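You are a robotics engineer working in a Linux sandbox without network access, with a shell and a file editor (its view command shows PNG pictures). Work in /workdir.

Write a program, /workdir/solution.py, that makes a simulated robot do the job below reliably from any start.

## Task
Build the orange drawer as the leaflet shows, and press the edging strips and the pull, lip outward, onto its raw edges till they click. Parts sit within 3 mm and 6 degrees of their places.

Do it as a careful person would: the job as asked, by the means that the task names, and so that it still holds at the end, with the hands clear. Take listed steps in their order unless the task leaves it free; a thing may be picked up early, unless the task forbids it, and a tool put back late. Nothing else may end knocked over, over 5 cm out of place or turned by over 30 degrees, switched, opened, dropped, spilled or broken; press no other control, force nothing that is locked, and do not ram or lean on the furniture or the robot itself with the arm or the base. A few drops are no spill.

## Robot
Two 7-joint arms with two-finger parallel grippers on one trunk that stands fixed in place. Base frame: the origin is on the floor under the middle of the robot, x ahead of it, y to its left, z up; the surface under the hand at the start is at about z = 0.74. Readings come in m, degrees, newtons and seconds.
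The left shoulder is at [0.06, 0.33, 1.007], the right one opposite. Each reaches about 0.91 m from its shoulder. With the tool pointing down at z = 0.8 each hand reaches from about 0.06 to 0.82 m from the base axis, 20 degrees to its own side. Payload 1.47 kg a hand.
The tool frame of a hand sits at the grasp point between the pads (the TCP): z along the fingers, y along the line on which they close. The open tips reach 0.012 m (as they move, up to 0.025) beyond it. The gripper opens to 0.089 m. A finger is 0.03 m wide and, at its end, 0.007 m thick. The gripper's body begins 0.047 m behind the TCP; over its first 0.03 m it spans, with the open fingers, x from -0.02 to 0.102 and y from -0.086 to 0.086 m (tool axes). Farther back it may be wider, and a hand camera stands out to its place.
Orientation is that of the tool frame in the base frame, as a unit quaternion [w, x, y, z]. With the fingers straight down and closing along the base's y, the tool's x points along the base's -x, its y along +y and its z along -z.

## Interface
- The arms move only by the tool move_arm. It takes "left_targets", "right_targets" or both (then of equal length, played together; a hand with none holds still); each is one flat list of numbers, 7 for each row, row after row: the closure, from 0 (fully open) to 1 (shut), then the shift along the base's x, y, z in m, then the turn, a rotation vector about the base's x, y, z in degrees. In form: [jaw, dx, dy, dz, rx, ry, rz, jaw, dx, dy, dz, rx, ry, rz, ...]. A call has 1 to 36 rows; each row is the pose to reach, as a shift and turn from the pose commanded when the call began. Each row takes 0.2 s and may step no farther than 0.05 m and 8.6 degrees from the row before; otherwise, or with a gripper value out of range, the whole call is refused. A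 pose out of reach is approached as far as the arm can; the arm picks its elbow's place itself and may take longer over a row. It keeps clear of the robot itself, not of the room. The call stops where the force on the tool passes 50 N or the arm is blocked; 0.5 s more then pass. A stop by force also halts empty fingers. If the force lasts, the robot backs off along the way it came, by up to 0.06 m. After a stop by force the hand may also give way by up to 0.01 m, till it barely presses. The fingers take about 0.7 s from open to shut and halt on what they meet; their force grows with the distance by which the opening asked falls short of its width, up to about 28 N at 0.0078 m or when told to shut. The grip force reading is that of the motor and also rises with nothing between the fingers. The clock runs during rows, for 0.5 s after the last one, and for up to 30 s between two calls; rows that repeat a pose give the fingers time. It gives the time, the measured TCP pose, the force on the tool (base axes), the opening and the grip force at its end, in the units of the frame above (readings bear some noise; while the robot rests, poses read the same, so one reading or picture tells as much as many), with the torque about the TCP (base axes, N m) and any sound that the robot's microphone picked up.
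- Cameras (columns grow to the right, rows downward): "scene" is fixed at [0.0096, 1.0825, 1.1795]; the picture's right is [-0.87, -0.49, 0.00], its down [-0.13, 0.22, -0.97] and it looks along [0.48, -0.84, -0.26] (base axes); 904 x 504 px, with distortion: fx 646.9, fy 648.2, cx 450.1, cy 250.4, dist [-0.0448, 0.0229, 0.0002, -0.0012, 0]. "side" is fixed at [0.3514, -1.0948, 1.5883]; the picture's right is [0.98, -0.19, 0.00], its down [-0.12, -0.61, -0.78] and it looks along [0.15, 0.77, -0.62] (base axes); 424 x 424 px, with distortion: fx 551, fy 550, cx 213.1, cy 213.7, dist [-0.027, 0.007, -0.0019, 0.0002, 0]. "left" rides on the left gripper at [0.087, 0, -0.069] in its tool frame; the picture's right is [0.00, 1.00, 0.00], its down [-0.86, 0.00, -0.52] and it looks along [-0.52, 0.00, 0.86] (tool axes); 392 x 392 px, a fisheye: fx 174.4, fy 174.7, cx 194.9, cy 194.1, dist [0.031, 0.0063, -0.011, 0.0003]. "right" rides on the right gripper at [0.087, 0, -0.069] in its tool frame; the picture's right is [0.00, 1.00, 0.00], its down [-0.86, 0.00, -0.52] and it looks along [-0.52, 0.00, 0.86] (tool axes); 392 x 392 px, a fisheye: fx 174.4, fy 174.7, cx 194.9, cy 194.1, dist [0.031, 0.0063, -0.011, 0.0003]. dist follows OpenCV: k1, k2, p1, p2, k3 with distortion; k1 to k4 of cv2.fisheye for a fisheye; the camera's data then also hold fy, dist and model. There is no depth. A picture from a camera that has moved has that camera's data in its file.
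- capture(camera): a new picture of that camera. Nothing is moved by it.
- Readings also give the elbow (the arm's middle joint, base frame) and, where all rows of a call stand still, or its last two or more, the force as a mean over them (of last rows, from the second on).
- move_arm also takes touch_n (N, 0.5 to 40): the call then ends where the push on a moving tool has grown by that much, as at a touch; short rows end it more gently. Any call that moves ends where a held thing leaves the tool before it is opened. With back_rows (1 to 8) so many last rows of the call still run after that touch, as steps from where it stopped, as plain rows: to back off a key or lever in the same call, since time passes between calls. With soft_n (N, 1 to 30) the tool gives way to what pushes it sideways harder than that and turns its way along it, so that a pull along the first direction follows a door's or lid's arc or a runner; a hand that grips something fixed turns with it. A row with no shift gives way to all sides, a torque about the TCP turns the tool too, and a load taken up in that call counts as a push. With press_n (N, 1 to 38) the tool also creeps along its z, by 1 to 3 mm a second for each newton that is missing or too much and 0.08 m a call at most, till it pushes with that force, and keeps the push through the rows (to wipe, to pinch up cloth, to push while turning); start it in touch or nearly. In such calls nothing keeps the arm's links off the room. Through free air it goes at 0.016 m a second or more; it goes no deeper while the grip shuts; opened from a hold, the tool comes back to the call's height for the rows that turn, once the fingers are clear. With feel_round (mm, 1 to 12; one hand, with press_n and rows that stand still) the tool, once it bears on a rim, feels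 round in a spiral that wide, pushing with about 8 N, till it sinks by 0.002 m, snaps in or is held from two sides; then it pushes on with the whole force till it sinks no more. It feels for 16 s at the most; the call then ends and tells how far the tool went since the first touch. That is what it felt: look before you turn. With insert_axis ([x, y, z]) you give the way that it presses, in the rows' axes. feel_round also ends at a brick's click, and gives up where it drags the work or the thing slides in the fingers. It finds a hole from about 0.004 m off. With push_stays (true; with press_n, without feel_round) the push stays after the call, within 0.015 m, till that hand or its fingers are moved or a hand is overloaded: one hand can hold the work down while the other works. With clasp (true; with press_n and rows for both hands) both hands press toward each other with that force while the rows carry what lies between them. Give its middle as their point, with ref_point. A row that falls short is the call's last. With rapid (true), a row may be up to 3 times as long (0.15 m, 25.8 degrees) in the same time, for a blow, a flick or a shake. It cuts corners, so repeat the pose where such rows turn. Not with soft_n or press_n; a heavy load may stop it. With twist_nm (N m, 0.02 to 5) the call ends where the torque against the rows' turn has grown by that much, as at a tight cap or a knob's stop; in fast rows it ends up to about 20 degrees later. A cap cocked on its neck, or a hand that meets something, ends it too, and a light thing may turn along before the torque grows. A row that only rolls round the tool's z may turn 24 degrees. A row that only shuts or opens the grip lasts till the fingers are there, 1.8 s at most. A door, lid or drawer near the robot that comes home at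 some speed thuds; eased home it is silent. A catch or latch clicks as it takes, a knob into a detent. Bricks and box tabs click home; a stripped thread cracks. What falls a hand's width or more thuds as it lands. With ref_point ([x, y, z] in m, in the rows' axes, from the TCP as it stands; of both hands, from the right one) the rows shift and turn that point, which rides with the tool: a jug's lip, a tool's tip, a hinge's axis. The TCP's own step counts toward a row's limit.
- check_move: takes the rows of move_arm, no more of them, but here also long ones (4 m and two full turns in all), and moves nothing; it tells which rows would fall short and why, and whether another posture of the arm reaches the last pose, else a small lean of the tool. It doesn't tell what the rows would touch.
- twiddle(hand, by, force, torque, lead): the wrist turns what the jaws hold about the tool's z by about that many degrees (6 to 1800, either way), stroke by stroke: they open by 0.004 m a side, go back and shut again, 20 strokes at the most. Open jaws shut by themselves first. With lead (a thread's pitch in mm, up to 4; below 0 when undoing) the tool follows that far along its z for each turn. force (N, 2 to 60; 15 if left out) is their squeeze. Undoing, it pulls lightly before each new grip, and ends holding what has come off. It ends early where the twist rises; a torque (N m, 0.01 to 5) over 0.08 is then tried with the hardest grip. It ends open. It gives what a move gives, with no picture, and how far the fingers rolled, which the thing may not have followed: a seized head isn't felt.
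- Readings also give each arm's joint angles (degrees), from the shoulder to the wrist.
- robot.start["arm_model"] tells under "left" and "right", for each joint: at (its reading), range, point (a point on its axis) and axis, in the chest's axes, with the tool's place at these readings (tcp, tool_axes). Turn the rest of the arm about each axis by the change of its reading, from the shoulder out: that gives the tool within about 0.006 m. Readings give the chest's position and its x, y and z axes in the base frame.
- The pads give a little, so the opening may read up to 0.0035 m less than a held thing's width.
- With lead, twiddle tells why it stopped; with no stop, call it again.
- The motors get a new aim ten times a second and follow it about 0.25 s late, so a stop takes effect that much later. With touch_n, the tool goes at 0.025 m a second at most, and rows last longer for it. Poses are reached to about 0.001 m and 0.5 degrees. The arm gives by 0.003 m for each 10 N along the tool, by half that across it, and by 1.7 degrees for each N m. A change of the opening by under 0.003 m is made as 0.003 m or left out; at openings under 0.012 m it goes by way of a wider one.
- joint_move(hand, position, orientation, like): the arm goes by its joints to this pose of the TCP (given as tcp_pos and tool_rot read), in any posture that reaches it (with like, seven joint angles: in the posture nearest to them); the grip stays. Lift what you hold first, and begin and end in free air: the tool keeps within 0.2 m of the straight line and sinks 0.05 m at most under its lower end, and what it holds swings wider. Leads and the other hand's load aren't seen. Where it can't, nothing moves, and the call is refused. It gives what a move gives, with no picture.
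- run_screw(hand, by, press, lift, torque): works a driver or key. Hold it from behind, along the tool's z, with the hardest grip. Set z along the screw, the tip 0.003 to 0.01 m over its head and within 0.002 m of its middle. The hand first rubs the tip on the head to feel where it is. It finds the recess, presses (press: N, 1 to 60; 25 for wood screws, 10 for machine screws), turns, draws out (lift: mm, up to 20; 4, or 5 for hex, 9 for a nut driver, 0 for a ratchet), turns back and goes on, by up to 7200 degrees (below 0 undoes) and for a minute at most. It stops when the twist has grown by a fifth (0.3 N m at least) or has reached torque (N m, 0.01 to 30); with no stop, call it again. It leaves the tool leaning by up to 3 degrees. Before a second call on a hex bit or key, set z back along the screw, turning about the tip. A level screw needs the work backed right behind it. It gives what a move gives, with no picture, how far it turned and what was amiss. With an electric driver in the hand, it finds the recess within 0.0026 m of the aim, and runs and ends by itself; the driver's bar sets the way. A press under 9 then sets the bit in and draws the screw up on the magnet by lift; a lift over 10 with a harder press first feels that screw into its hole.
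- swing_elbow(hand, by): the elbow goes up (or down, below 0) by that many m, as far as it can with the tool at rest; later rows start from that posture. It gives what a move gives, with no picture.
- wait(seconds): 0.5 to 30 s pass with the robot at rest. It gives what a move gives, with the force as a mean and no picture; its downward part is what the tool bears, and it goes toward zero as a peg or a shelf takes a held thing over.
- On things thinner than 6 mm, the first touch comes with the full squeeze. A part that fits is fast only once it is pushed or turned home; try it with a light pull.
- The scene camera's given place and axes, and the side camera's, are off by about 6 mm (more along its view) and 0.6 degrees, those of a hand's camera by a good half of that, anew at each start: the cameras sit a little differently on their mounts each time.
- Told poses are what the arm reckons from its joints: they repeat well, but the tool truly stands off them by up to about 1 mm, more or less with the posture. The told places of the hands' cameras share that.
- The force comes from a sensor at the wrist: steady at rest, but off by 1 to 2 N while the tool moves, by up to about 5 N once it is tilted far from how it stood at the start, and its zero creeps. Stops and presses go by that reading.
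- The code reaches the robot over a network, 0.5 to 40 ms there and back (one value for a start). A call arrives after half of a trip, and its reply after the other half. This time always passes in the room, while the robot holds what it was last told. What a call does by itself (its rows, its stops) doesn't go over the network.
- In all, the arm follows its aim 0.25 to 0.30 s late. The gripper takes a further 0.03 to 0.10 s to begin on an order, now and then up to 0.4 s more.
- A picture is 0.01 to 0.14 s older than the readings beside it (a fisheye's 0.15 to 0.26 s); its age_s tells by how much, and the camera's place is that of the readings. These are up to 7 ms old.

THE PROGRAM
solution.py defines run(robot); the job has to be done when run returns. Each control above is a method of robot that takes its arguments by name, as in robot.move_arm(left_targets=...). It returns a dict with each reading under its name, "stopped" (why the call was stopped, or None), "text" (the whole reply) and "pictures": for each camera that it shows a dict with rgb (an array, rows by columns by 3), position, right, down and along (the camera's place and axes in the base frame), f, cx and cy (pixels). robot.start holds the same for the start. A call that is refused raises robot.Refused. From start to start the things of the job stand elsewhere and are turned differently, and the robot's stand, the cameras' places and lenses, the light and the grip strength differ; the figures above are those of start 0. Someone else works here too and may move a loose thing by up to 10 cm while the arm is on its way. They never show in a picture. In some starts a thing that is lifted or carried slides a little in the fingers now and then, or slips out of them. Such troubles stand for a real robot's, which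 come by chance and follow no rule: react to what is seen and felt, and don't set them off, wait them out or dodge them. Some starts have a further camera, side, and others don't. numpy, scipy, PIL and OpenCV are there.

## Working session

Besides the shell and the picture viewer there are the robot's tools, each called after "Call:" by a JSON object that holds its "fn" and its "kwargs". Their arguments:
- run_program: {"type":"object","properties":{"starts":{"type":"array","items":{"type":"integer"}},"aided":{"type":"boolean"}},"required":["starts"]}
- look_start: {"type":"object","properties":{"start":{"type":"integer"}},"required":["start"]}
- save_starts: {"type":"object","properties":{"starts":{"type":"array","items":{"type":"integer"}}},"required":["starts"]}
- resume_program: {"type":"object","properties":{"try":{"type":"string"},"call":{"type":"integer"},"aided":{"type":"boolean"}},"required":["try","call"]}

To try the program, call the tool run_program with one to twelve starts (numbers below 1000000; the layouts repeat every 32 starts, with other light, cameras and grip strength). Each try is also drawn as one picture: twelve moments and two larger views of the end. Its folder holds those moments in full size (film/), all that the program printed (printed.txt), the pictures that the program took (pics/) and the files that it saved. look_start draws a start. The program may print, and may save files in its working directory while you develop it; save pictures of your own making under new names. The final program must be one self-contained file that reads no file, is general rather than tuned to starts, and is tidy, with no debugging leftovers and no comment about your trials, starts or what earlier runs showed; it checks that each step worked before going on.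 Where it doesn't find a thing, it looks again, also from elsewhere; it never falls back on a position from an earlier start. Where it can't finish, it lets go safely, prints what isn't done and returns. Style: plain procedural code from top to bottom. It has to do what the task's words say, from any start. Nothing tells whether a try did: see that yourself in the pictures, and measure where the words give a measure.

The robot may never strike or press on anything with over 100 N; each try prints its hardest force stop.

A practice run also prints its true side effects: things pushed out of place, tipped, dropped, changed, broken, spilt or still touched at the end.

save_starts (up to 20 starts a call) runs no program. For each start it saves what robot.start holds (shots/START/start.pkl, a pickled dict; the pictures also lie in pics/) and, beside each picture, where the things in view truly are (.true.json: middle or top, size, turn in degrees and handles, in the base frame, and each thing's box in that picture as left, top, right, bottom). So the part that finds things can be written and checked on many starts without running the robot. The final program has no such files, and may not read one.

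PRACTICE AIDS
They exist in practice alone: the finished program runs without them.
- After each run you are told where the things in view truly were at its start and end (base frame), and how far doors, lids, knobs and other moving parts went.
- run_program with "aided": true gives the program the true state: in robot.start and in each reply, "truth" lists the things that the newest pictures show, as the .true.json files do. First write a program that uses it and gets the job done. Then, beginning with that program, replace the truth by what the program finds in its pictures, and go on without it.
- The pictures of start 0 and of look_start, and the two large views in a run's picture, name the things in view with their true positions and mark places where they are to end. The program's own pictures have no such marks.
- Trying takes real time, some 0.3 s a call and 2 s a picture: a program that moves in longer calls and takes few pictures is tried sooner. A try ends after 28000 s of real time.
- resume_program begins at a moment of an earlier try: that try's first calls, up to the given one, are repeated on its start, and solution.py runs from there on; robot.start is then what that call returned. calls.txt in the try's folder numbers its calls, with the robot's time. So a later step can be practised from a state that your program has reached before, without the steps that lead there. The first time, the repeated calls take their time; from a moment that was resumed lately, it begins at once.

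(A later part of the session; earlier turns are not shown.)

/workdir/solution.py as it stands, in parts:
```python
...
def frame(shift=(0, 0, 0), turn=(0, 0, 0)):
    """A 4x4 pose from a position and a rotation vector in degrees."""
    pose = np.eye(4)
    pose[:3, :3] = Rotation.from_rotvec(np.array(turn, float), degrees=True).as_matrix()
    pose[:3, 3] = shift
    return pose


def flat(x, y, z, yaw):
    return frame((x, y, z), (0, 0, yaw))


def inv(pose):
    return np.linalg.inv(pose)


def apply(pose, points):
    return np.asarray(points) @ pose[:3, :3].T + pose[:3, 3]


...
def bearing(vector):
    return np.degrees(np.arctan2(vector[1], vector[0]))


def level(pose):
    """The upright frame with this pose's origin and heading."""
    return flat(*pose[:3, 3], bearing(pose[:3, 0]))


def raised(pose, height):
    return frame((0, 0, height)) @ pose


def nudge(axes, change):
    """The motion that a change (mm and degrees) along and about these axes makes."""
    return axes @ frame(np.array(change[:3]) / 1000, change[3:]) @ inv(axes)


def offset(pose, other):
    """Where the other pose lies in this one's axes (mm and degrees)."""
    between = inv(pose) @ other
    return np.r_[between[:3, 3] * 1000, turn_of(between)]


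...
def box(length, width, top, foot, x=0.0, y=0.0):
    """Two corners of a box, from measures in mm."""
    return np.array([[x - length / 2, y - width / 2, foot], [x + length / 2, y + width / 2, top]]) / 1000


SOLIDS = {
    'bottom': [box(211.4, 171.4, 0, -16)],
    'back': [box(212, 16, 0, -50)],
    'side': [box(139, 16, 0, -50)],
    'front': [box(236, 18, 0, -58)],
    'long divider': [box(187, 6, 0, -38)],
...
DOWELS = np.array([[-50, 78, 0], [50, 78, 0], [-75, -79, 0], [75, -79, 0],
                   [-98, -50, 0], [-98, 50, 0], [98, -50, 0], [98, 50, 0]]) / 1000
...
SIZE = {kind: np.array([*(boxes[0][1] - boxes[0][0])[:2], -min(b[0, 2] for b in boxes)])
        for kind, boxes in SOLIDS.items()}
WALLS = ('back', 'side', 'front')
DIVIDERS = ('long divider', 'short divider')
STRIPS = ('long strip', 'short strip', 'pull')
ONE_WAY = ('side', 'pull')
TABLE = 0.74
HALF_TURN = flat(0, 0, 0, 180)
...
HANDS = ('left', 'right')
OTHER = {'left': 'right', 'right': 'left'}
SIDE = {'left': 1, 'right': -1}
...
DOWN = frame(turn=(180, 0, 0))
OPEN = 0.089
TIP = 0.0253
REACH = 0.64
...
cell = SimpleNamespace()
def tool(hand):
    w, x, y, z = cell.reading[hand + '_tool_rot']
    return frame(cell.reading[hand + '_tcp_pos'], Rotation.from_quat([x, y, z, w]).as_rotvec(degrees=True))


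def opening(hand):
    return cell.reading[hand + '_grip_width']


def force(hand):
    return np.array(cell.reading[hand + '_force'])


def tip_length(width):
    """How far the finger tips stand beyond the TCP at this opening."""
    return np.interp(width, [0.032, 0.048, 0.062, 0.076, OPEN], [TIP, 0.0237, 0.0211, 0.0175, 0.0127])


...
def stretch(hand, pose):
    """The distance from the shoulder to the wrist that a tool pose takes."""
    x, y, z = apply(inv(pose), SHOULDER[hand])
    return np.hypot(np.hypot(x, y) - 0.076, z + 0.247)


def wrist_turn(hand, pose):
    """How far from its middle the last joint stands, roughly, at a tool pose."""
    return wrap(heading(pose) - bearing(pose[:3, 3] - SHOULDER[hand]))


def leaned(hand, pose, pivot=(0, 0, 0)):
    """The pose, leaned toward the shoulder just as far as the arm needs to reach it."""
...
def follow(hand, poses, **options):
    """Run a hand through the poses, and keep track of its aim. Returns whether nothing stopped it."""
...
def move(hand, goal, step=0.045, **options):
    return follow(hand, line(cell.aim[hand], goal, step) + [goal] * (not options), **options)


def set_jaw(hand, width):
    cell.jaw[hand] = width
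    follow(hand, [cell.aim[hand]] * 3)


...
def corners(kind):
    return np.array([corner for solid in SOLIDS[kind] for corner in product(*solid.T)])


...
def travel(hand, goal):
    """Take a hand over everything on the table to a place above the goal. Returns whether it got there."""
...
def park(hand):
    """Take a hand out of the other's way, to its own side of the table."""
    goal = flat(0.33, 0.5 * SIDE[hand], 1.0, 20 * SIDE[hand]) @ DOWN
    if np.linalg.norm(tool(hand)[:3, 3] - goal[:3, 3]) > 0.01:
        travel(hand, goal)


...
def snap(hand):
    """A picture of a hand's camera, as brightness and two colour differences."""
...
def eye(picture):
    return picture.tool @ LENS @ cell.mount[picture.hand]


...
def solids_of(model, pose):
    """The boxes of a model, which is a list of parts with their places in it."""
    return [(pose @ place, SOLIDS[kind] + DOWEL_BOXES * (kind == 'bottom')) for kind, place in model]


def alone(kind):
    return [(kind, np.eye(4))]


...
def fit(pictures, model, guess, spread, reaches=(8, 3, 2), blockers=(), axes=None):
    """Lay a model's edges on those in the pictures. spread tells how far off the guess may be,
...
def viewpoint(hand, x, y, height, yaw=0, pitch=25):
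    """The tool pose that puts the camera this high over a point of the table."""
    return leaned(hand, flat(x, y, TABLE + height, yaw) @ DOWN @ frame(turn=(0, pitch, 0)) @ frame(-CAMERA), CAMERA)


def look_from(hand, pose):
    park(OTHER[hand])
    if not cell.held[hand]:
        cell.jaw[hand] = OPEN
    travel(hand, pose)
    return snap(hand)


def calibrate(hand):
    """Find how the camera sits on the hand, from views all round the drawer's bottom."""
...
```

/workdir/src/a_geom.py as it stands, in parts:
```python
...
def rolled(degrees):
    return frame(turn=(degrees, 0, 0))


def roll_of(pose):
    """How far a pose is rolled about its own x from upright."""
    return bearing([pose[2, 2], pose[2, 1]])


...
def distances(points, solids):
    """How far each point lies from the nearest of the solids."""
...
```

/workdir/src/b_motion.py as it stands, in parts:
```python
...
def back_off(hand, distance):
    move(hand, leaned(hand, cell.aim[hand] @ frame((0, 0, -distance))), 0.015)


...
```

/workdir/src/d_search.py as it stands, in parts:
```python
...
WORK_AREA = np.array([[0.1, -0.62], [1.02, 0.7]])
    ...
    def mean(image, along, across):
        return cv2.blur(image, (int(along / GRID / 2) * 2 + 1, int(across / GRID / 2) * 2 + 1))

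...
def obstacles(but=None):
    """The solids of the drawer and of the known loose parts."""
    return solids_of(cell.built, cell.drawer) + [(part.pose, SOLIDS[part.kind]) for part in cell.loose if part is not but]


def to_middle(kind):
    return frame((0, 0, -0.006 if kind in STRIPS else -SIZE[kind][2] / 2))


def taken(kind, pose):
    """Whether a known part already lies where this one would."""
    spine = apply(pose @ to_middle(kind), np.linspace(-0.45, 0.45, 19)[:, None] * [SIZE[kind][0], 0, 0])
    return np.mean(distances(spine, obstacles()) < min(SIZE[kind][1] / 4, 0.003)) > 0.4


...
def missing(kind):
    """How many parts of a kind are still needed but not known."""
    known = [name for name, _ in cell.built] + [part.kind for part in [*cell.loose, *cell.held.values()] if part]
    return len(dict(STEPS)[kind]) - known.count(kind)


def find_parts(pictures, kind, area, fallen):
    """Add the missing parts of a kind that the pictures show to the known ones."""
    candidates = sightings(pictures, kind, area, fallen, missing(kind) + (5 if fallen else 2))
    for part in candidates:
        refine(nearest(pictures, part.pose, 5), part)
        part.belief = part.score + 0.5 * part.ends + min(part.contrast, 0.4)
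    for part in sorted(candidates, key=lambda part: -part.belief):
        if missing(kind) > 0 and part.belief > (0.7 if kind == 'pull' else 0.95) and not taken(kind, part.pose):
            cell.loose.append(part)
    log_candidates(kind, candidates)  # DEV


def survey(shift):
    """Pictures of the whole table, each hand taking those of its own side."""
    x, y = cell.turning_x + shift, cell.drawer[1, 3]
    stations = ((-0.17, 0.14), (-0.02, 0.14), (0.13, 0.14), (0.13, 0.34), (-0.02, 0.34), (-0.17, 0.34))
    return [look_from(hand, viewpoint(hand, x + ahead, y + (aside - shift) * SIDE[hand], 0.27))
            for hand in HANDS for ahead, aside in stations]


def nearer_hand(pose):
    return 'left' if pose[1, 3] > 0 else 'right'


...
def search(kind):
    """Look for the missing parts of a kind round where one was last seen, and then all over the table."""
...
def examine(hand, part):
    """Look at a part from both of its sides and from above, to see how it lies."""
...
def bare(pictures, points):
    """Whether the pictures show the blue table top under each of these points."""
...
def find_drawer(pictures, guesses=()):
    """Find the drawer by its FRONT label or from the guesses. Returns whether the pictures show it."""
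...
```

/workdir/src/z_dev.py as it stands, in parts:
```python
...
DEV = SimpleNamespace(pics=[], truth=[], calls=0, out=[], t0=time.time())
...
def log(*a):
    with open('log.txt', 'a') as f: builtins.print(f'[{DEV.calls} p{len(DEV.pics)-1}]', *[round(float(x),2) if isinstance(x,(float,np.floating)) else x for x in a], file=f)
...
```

```bash
cd /workdir && python3 - <<'E'
def sub(path, old, new):
    s=open(path).read(); assert s.count(old)==1,(path,old); open(path,'w').write(s.replace(old,new))
sub('src/d_search.py','''        part.belief = part.score + 0.5 * part.ends + min(part.contrast, 0.4)
    for part in sorted(candidates, key=lambda part: -part.belief):
        if missing(kind) > 0 and part.belief > (0.7 if kind == 'pull' else 0.95) and not taken(kind, part.pose):
''','''    least = 0.05 if kind == 'pull' or fallen and kind not in STRIPS else 0.18
    for part in sorted(candidates, key=lambda part: -part.score - 0.5 * part.ends - part.contrast):
        plausible = part.score > 0.48 and part.ends > 0.25 and part.contrast > least
        if plausible and missing(kind) and not taken(kind, part.pose):
''')
E
cat > src/e_grip.py <<'E'
# ---------------------------------------------------------------- taking hold of parts

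FINGER_SHAPE = np.array([[0, 0], [0, 7], [15, 14], [30, 15], [45, 20], [58, 38], [72, 65]]) / 1000
RACK_HEIGHT = 0.021


def grasp(kind, way, roll, along):
    """A grip across a part. way (1 or -1) tells toward which end the camera stands; along counts
    toward that end, and roll about that direction, with 0 for a grip from the part's top."""
    turned = flat(0, 0, 0, 90 - 90 * way) @ rolled(roll)
    between = [solid for solid in SOLIDS[kind] if solid[0, 0] - 0.018 < way * along < solid[1, 0] + 0.018]
    points = apply(inv(turned), corners(between))
    low, high = points.min(0), points.max(0)
    width = high[1] - low[1]
    deepest = 0.028 if kind in WALLS else 0.0065 if kind in STRIPS and roll == 0 else 0.018
    depth = min(high[2] - low[2] - 0.0015, deepest)
    pose = turned @ frame((along, (low[1] + high[1]) / 2, high[2] + tip_length(width) - depth)) @ DOWN
    return SimpleNamespace(pose=pose, width=width, depth=depth, roll=roll, along=along, way=way)


def usual_along(kind):
    """Near the middle of a part, with one of its ends still in the camera's view."""
    return max(0, SIZE[kind][0] / 2 - 0.106)


def end_along(kind):
    return min(SIZE[kind][0] / 2 - 0.015, 0.075)


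def hold_of(part):
    """How the finger tips stand on a held part, in the terms of grasp."""
    way = 1 if part.grip[0, 0] > 0 else -1
    tips = flat(0, 0, 0, 90 - 90 * way) @ inv(part.grip) @ frame((0, 0, TIP)) @ DOWN
    return SimpleNamespace(way=way, roll=bearing([tips[2, 2], -tips[1, 2]]), pitch=np.degrees(np.arcsin(tips[0, 2])),
                           along=tips[0, 3], depth=-tips[2, 3])


def hand_points(width):
    """Points on the outside of the fingers at this opening, and under the camera."""
    fingers = [(x, side * (width / 2 + out), tip_length(width) - up)
               for up, out in FINGER_SHAPE for side in (-1, 1) for x in (-0.016, 0, 0.016)]
    return np.array(fingers + [(x, y, -0.055) for x in (0.075, 0.1) for y in (-0.015, 0.015)])


def ways_to_sit(kind, place):
    return [place] if kind in ONE_WAY else [place, place @ HALF_TURN]


def grasp_choices(part):
    """Grips from as nearly above as the part allows: from its top if that is up, else by an end."""
    kind, choices = part.kind, []
    for way in (1, -1):
        upright = -way * roll_of(part.pose)
        roll = 90 * round(upright / 90)
        if kind in STRIPS and abs(upright - roll) > (30 if roll == 0 else 22):
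            roll = upright
        usual, end = usual_along(kind), end_along(kind)
        for along in (usual, usual - 0.018, usual + 0.018, usual + 0.035, end, -end, 1.3 * end, -1.3 * end):
            if abs(along) < SIZE[kind][0] / 2 - 0.01:
                choices.append(grasp(kind, way, roll, along))
    return choices


def plan_pick(hand, part, place, pictures):
    """The grip, and the tool pose and opening for it, with most room round the fingers and least trouble later."""
    kind, others, plans = part.kind, obstacles(part), []
    for grip, gap in product(grasp_choices(part), (0.008, 0.004)):
        pivot = (0, 0, tip_length(grip.width) - grip.depth / 2)
        ideal = part.pose @ grip.pose
        slant = roll_of(ideal @ DOWN)
        goal = leaned(hand, nudge(ideal @ frame(pivot), [0, 0, 0, np.clip(slant, -28, 28) - slant, 0, 0]) @ ideal, pivot)
        askew = offset(ideal, goal)[3:]
        width = min(OPEN, grip.width + 2 * gap + np.radians(abs(askew)) @ [grip.depth, 0, 0.03])
        points = apply(goal, hand_points(width))
        lowest = min(points[:, 2].min(), apply(goal, hand_points(grip.width))[:, 2].min())
        lift = max(0, TABLE + 0.001 - lowest)
        cost = 0.25 * np.linalg.norm(askew) + 3 * lift / grip.depth - 100 * gap
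        cost += 2500 * max(0, 0.005 - distances(points, others).min())
        if lowest < TABLE + RACK_HEIGHT:
            cost += 6 * np.mean(~bare(pictures, points[:12]))
        cost += 8 * sum(np.linalg.norm((goal - failed)[:2, 3]) < 0.012 for failed in cell.blocked)
        cost += (wrist_turn(hand, goal) / 110) ** 4
        if grip.roll == 0:
            cost += 40 * abs(grip.along - usual_along(kind)) + 3 * (not end_in_view(kind, grip.along))
            cost += min((wrist_turn(hand, cell.drawer @ seat @ grip.pose) / 110) ** 4 for seat in ways_to_sit(kind, place))
        else:
            cost += 40 * abs(abs(grip.along) - end_along(kind)) + 1.5 * (hands_apart(hand, grip.roll, 0) is None)
        held = inv(nudge(grip.pose @ frame(pivot), [0, 0, -1000 * lift, 0, askew[1], 0]) @ grip.pose)
        plans.append(SimpleNamespace(cost=cost, grip=grip, goal=raised(goal, lift), width=width, held=held,
                                     start=frame(-ideal[:3, 2] * (grip.depth + 0.012)) @ raised(goal, lift)))
    return min(plans, key=lambda plan: plan.cost)


def forget(part):
    cell.loose = [other for other in cell.loose if other is not part]
    cell.last_seen[part.kind] = part.pose


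def shut_on(hand, width):
    """Shut the fingers. Returns whether they hold something of about this width."""
    set_jaw(hand, 0)
    log(' gripped', opening(hand) * 1000, 'of', width * 1000, force(hand), cell.reading[hand + '_torque'])  # DEV
    return max(0.002, width - 0.006) < opening(hand) < width + 0.004


def pick(hand, part, place):
    """Take a loose part and lift it, having checked that it still lies as it did."""
    kind = part.kind
    pictures = examine(hand, part) if part.fallen or kind in STRIPS else []
    park(OTHER[hand])
    plan = plan_pick(hand, part, place, pictures or cell.views)
    cell.jaw[hand] = plan.width
    travel(hand, plan.start)
    picture = snap(hand)
    seen = fit([picture], alone(kind), part.pose, (2, 2, 0.5, 0.1, 0.2, 1), (12, 3, 2), obstacles(part))
    log('pick', hand, kind, seen.score, seen.ends, seen.change, 'roll', plan.grip.roll, 'along', plan.grip.along * 1000, 'cost', plan.cost)  # DEV
    if seen.score < 0.42 or seen.ends < 0.15:
        forget(part)
        raise RuntimeError(f'the {kind} is no longer where it was seen')
    shift = seen.pose @ inv(part.pose) if not pictures or abs(seen.change[:2]).max() > 2 else np.eye(4)
    part.pose, goal = shift @ part.pose, shift @ plan.goal
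    if move(hand, leaned(hand, shift @ plan.start), 0.02, touch_n=8):
        move(hand, goal, 0.004, touch_n=6)
    short = np.linalg.norm((tool(hand) - goal)[:3, 3])
    forget(part)
    if short > max(0.0025, 0.35 * plan.grip.depth) or not shut_on(hand, plan.grip.width):
        cell.blocked.append(goal)
        set_jaw(hand, plan.width)
        back_off(hand, 0.04)
        raise RuntimeError(f'the fingers did not get round the {kind}')
    part.grip, part.width = frame((0, 0, offset(tool(hand), goal)[2] / 1000)) @ plan.held, plan.grip.width
    cell.held[hand] = part
    move(hand, leaned(hand, raised(cell.aim[hand], 0.025)), 0.01)


def measure_grip(hand, pictures, blockers=()):
    """See how the part sits in the fingers, in which it may have slid or swung."""
    part, axes = cell.held[hand], pictures[0].tool @ frame((0, 0, TIP - 0.01))
    spread = (2, 1.5, 1.5, 2, 1, 0.7) if len(pictures) > 1 else (2, 0.7, 1, 0.1, 1, 0.4)
    expected = pictures[0].tool @ part.grip

    def best_from(pose, changes):
        fits = [fit(pictures, alone(part.kind), nudge(axes, change) @ pose, spread, (12, 3, 2), blockers, axes)
                for change in changes]
        return max(fits, key=lambda seen: seen.merit - min(2, 0.3 * np.linalg.norm(offset(expected, seen.pose))))

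    seen = best_from(expected, [(0, 0, down, 0, swing, 0) for down in range(-5, 25, 5) for swing in range(-15, 16, 5)])
    seen = best_from(seen.pose, [(along, 0, 0, 0, 0, 0) for along in range(-24, 25, 8)])
    log(' held', seen.score, seen.ends, offset(axes, seen.pose @ inv(expected) @ axes))  # DEV
    if seen.score < 0.35:
        raise RuntimeError(f'the {part.kind} does not sit in the fingers as it should')
    part.grip = inv(pictures[0].tool) @ seen.pose


def end_in_view(kind, along):
    return 0.045 < SIZE[kind][0] / 2 - along < 0.122


def reaches(hand, kind, place, grip):
    return any(stretch(hand, raised(cell.drawer @ seat @ inv(grip), 0.06)) < REACH + 0.004
               for seat in ways_to_sit(kind, place))


def ready(hand, place):
    """Whether the hand can set its part in place as it holds it now."""
    part = cell.held[hand]
    hold = hold_of(part)
    return (abs(hold.roll) < 10 and abs(hold.pitch) < (22 if part.kind in WALLS else 8)
            and hold.depth > (0.003 if part.kind in STRIPS else 0.007)
            and end_in_view(part.kind, hold.along) and reaches(hand, part.kind, place, part.grip))


def hands_apart(giver, giver_roll, taker_roll):
    """The angle between two hands that hold one part at these rolls; None where they can't meet so."""
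    angle = SIDE[giver] * (taker_roll - giver_roll) % 360
    return angle if 68 < angle < 202 else None


def hand_over(giver, place):
    """Pass the part to the other hand, which takes it by its top if it can, and else so that the
    first hand can take it back that way. Returns the hand that holds it."""
    taker, part = OTHER[giver], cell.held[giver]
    kind, hold = part.kind, hold_of(part)
    final = grasp(kind, hold.way, 0, usual_along(kind))
    grips = [final] * reaches(taker, kind, place, inv(final.pose))
    grips += [grasp(kind, hold.way, SIDE[giver] * roll, end * end_along(kind)) for roll in (180, 90, 270) for end in (-1, 1)]
    grip = next(grip for grip in grips if hands_apart(giver, hold.roll, grip.roll) and abs(grip.along - hold.along) > 0.042)
    roll = -SIDE[giver] * hands_apart(giver, hold.roll, grip.roll) / 2 - hold.roll
    meeting = frame((max(0.42, cell.turning_x - 0.05), 0, TABLE + 0.21)) @ rolled(roll) @ flat(0, 0, 0, 90 - 90 * hold.way)
    meeting = meeting @ inv(to_middle(kind))
    log('hand over', giver, kind, np.array([hold.roll, hold.pitch, hold.along * 1000, hold.depth * 1000]), 'to', grip.roll, grip.along * 1000)  # DEV
    park(taker)
    cell.jaw[taker] = min(OPEN, grip.width + 0.024)
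    if not (travel(giver, meeting @ inv(part.grip)) and travel(taker, meeting @ grip.pose @ frame((0, 0, -0.06)))):
        raise RuntimeError('the hands could not meet')
    for distance in (grip.depth + 0.012, 0):
        pictures = [snap(giver), snap(taker)]
        measure_grip(giver, pictures, [(picture.tool, picture.gripper) for picture in pictures])
        if not move(taker, tool(giver) @ part.grip @ grip.pose @ frame((0, 0, -distance)), 0.005, touch_n=4):
            back_off(taker, 0.06)
            raise RuntimeError(f'the second hand met the {kind} too soon')
    if not shut_on(taker, grip.width):
        set_jaw(taker, grip.width + 0.024)
        back_off(taker, 0.06)
        raise RuntimeError(f'the second hand did not get hold of the {kind}')
    cell.held[giver], cell.held[taker] = None, part
    set_jaw(giver, min(OPEN, part.width + 0.024))
    part.grip, part.width = inv(grip.pose), grip.width
    back_off(giver, 0.06)
    park(giver)
    return taker


def free_spot(hand, kind):
    """The nearest place within easy reach, beside the drawer's lane, where the table is bare."""
    length = SIZE[kind][0] + 0.03
    patch = np.array(list(product(np.linspace(-length / 2, length / 2, 17), np.linspace(-0.04, 0.04, 7), [0.01])))
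    spots = [flat(x, y, TABLE, yaw) for x in np.arange(0.3, cell.turning_x + 0.12, 0.02)
             for y in np.arange(-0.6, 0.7, 0.02) for yaw in (0, 90)]
    spots = [spot for spot in spots if 0.25 < stretch(hand, raised(spot, 0.1) @ DOWN) < REACH - 0.01]
    for spot in sorted(spots, key=lambda spot: np.linalg.norm((spot - tool(hand))[:2, 3])):
        points = apply(spot, patch)
        if (abs(points[:, 1] - cell.drawer[1, 3]).min() > 0.14 and distances(points, obstacles()).min() > 0.015
                and bare(cell.views, points).all()):
            return spot
    return None


def put_down(hand):
    """Set the held part down on a free spot, or else where it was taken from."""
    part = cell.held[hand]
    spot = free_spot(hand, part.kind)
    spot = level(part.pose) if spot is None else spot
    pose = spot @ frame(turn=(0, hold_of(part).pitch, 0)) @ DOWN
    pose = min((pose, spot @ HALF_TURN @ inv(spot) @ pose), key=lambda pose: abs(wrist_turn(hand, pose)))
    points = apply(pose @ part.grip, corners(SOLIDS[part.kind]))
    pose = frame((*(spot[:2, 3] - points[:, :2].mean(0)), TABLE - points[:, 2].min())) @ pose
    log('put down', part.kind, offset(np.eye(4), spot))  # DEV
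    park(OTHER[hand])
    travel(hand, pose)
    if move(hand, leaned(hand, raised(pose, 0.008)), 0.01, touch_n=4):
        move(hand, leaned(hand, raised(pose, -0.01)), 0.0015, touch_n=2.5)
    move(hand, raised(cell.aim[hand], (tool(hand) - cell.aim[hand])[2, 3]))
    part.pose, part.fallen, cell.held[hand] = tool(hand) @ part.grip, True, None
    cell.loose.append(part)
    set_jaw(hand, opening(hand) + 0.016)
    back_off(hand, 0.04)
E
cat > src/f_build.py <<'E'
# ---------------------------------------------------------------- building

# For each part, heights above its seat: where it is lined up, where it first meets its guides,
# and where it is surely in them. Then the force that takes it home.
WAY_IN = {kind: (0.016, 0.011, 0.006, 28) for kind in WALLS}
WAY_IN.update({kind: (0.02, 0.007, 0.002, 30) for kind in STRIPS})
WAY_IN.update({'long divider': (0.062, 0.05, 0.043, 10), 'short divider': (0.064, 0.038, 0.014, 10)})
DOWNWARD = [0, 0, -1]


def usual_hand(kind):
    return 'left' if kind in WALLS or kind == 'pull' else 'right'


def locate_drawer():
    """Find the drawer, looking from farther and farther round if need be."""
    x, y = cell.drawer[:2, 3]
    guesses = [cell.drawer @ flat(0, 0, 0, turn) for turn in range(-24, 25, 8)]
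    for ahead, aside in ((0, 0), (0.1, 0.05), (-0.1, -0.05), (0, 0.22), (0, -0.22)):
        hand = 'left' if y + aside > 0.15 else 'right'
        pictures = [look_from(hand, viewpoint(hand, x + ahead + dx, y + aside + dy, 0.33, 20))
                    for dx, dy in ((-0.1, -0.02), (0, 0.07), (0.08, -0.05))]
        if find_drawer(pictures, guesses):
            return
    raise RuntimeError("the drawer's bottom is nowhere to be seen")


def distance_to_drag():
    """How much nearer the bottom has to lie for upright hands to reach all its places, as far as the table goes."""
    def farthest(shift):
        return max(stretch(usual_hand(kind), frame((-shift, 0, 0.07)) @ cell.drawer @ place @ DOWN)
                   for kind, places in STEPS for place in places)

    shift = 0
    while farthest(shift) > REACH - 0.003:
        ahead = cell.drawer[:3, 3] + [(-shift - 0.06, y, 0) for y in np.linspace(-0.12, 0.12, 9)]
        if shift > 0.08 and bare(cell.views, ahead).mean() < 0.3:
            break
        shift += 0.005
    return shift


def bring_near():
    """Draw the bottom within reach by one of its dowels, having cleared its way."""
    shift = distance_to_drag()
    if shift < 0.008:
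        return
    lane = [(frame((-way, 0, 0)) @ cell.drawer, [box(212, 172, 80, -20)]) for way in np.arange(0.01, shift + 0.01, 0.01)]
    for part in list(cell.loose):
        spine = apply(part.pose, np.linspace(-0.5, 0.5, 11)[:, None] * [SIZE[part.kind][0], 0, 0])
        room = distances(spine, lane)
        if room.min() < 0.016 or room[5] < 0.03:
            hand = usual_hand(part.kind)
            pick(hand, part, dict(STEPS)[part.kind][0])
            measure_grip(hand, [snap(hand)])
            put_down(hand)
    dowels = apply(cell.drawer, DOWELS)
    dowel = min(dowels, key=lambda point: abs(point[1] - cell.drawer[1, 3]) + 0.7 * point[0])
    hand = nearer_hand(frame(dowel))
    goal = flat(*dowel[:2], dowel[2] + TIP + 0.0025, 0) @ DOWN
    log('DRAG', shift * 1000, hand)  # DEV
    park(OTHER[hand])
    cell.jaw[hand] = 0.024
    travel(hand, goal)
    measure_drawer(snap(hand))
    move(hand, raised(goal, 0.02), 0.02)
    holds = move(hand, goal, 0.004, touch_n=6) and shut_on(hand, 0.008)
    dragged = holds and move(hand, frame((-shift, 0, 0)) @ goal, 0.008, touch_n=20)
    set_jaw(hand, 0.024)
    back_off(hand, 0.03)
    cell.drawer = frame((tool(hand) - goal)[:3, 3] * [1, 1, 0]) @ cell.drawer
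    locate_drawer()
    if not dragged:
        raise RuntimeError('the bottom did not come along')


def measure_drawer(picture, blockers=()):
    seen = fit([picture], cell.built, cell.drawer, (2, 2, 0.7, 0.05, 0.05, 0.8), (10, 3, 2), blockers)
    log(' drawer', seen.score, seen.change[[0, 1, 2, 5]])  # DEV
    cell.drawer_lost = seen.score < 0.4
    if cell.drawer_lost:
        raise RuntimeError('the drawer is no longer where it was seen')
    cell.drawer = level(seen.pose)


def seat_pose(hand, place):
    """The tool pose at which the held part sits in its place."""
    return cell.drawer @ place @ inv(cell.held[hand].grip)


def height_over_seat(hand, place):
    return (tool(hand) - seat_pose(hand, place))[2, 3]


def measure_both(hand):
    """See the held part and the drawer in one picture, so that the camera's errors cancel."""
    picture, part = snap(hand), cell.held[hand]
    measure_grip(hand, [picture], solids_of(cell.built, cell.drawer))
    measure_drawer(picture, solids_of(alone(part.kind), picture.tool @ part.grip))


def ease(hand):
    """Take the push off the hand."""
    move(hand, raised(cell.aim[hand], max(0, (tool(hand) - cell.aim[hand])[2, 3])))


def enter(hand, place):
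    """Lower the held part into its guides, feeling for them if it bears. Returns whether it is in."""
    kind = cell.held[hand].kind
    lined_up, first_touch, within, _ = WAY_IN[kind]
    aside = frame((0, -0.002 * (kind in ('side', 'front')), 0))
    if not move(hand, raised(seat_pose(hand, aside @ place), lined_up), 0.01, touch_n=6):
        return False
    measure_both(hand)
    move(hand, raised(seat_pose(hand, place), lined_up - 0.002))
    if abs(offset(raised(seat_pose(hand, place), lined_up - 0.002), tool(hand))[:3]).max() > 3:
        return False
    for _ in range(4):
        free = move(hand, raised(cell.aim[hand], within - height_over_seat(hand, place)), 0.002, touch_n=3)
        log(' entry', free, height_over_seat(hand, place) * 1000, offset(seat_pose(hand, place), tool(hand))[[0, 1, 5]])  # DEV
        if free or height_over_seat(hand, place) < within + 0.0025:
            return True
        follow(hand, [cell.aim[hand]] * 3, press_n=8, feel_round=2, insert_axis=DOWNWARD)
        measure_both(hand)
        log(' felt', height_over_seat(hand, place) * 1000, offset(seat_pose(hand, place), tool(hand))[[0, 1, 5]])  # DEV
        if np.linalg.norm((tool(hand) - seat_pose(hand, place))[:2, 3]) > 0.004:
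            return False
        if height_over_seat(hand, place) < within + 0.0025:
            return True
    return False


def insert(hand, place):
    """Set the held part into its place and let go of it."""
    part = cell.held[hand]
    for _ in range(8):
        if not ready(hand, place):
            hand = hand_over(hand, place)
            continue
        place = min(ways_to_sit(part.kind, place), key=lambda way: abs(wrist_turn(hand, seat_pose(hand, way)))
                    + 2e4 * max(0, stretch(hand, raised(seat_pose(hand, way), 0.06)) - REACH))
        park(OTHER[hand])
        travel(hand, seat_pose(hand, place))
        measure_both(hand)
        if ready(hand, place) and enter(hand, place):
            break
    else:
        raise RuntimeError(f'the {part.kind} does not go into its place')
    if height_over_seat(hand, place) > 0.01:
        move(hand, raised(cell.aim[hand], 0.003 - height_over_seat(hand, place)), 0.004, touch_n=12)
    move(hand, raised(cell.aim[hand], -0.012 - height_over_seat(hand, place)), 0.002, touch_n=WAY_IN[part.kind][3] - 4)
    log(' pushed', height_over_seat(hand, place) * 1000, cell.clicks)  # DEV
    ease(hand)
    cell.held[hand], cell.last_seen[part.kind] = None, cell.drawer @ place
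    set_jaw(hand, opening(hand) + 0.012)
    back_off(hand, 0.04)
    return hand


def press(hand, point, push):
    """Press on a point of the drawer with the shut fingers. Returns how high it then stands."""
    goal = min((cell.drawer @ point @ flat(0, 0, TIP, turn) @ DOWN for turn in (0, 180)),
               key=lambda pose: abs(wrist_turn(hand, pose)))
    goal = leaned(hand, goal, (0, 0, TIP))
    tips = list(product((-0.01, 0.01), (-0.004, 0.004), [TIP]))
    if abs(offset(goal, tool(hand))[3:]).max() > 25:
        travel(hand, goal)
    move(hand, leaned(hand, raised(goal, 0.028)))
    move(hand, raised(goal, -0.006), 0.004, touch_n=4)
    if cell.reading['stopped']:
        follow(hand, [cell.aim[hand]] * 6, press_n=push, insert_axis=DOWNWARD)
    height = apply(tool(hand), tips)[:, 2].min() - (cell.drawer @ point)[2, 3]
    move(hand, leaned(hand, raised(goal, 0.028)), 0.015)
    return height


def press_home(hand, kind, place, clicks):
    """Press a part down along its length, and feel whether it then stands at its height."""
    set_jaw(hand, 0)
    for push in (WAY_IN[kind][3], WAY_IN[kind][3] + 8):
        shares = (0, -0.3, 0.3) if kind in STRIPS else (-0.3, 0.3)
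        heights = np.array([press(hand, place @ frame((share * SIZE[kind][0], 0, 0)), push) for share in shares])
        log('PRESSED', kind, heights * 1000, cell.clicks - clicks)  # DEV
        seated = abs(heights).max() < 0.0025
        if seated and (cell.clicks > clicks or kind not in STRIPS):
            return
    raise RuntimeError(f'the {kind} has not clicked' if seated else f'the {kind} does not sit in its place')


def add_part(kind, place):
    search(kind)
    parts = [part for part in cell.loose if part.kind == kind]
    if not parts:
        raise RuntimeError(f'no {kind} is to be seen')
    part = min(parts, key=lambda part: np.linalg.norm((part.pose - cell.drawer)[:2, 3]) - part.fallen)
    hand = usual_hand(kind)
    if stretch(hand, raised(level(part.pose), TIP) @ DOWN) > REACH + 0.13:
        hand = nearer_hand(part.pose)
    pick(hand, part, place)
    clicks = cell.clicks
    press_home(insert(hand, place), kind, place, clicks)
    cell.built.append((kind, place))


def prepare():
    """Find the bottom, set up the cameras on it and find the loose parts."""
    locate_drawer()
    cell.turning_x = max(0.4, cell.drawer[0, 3] - 0.03)
    calibrate('right')
    calibrate('left')
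    cell.views = survey(0)
    for kind in WALLS[::-1] + DIVIDERS + STRIPS:
        find_parts(cell.views, kind, WORK_AREA, fallen=False)


def empty_hands():
    for hand in HANDS:
        if cell.held[hand]:
            put_down(hand)


def persist(tries, step, *arguments):
    """Try a step till it works, starting afresh after each trouble. Returns whether it did."""
    for _ in range(tries):
        try:
            empty_hands()
            if cell.drawer_lost:
                locate_drawer()
                cell.drawer_lost = False
            step(*arguments)
            return True
        except (RuntimeError, cell.robot.Refused) as trouble:
            print('Trouble:', trouble)
            log('TROUBLE', trouble)  # DEV
    return False


def clear_hands():
    for hand in HANDS:
        cell.jaw[hand] = OPEN
        park(hand)


def run(robot):
    vars(cell).update(
        robot=robot, reading=robot.start, clicks=0, turning_x=0.48,
        drawer=flat(0.52, 0, TABLE + SIZE['bottom'][2], 0), drawer_lost=False, built=alone('bottom'),
        loose=[], last_seen={}, blocked=[], views=[],
        jaw={hand: OPEN for hand in HANDS}, held={hand: None for hand in HANDS},
        mount={hand: np.eye(4) for hand in HANDS}, tint={hand: np.zeros(2) for hand in HANDS})
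    cell.aim = {hand: tool(hand) for hand in HANDS}
    to_do = [(kind, place) for kind, places in STEPS for place in places]
    if persist(3, prepare):
        persist(4, bring_near)
        while to_do and persist(4, add_part, *to_do[0]):
            to_do.pop(0)
    cell.drawer_lost = False
    persist(3, clear_hands)
    print('Not done: ' + ', '.join(kind for kind, _ in to_do) if to_do else 'The drawer is built.')
    log('END', len(to_do))  # DEV
E
cat > mk.sh <<'E'
#!/bin/bash
# dev build
cd /workdir; for f in src/[a-y]_*.py "$@" src/z_dev.py; do cat $f; echo; echo; done > solution.py; python3 -c "exec(open('solution.py').read())"; python3 -m pyflakes solution.py 2>/dev/null | grep -v -e 'redefinition' | head
E
./mk.sh; wc solution.py; python3 -m pyflakes --version
```

```text
 1384  8412 65505 solution.py
python3.13: No module named pyflakes
```

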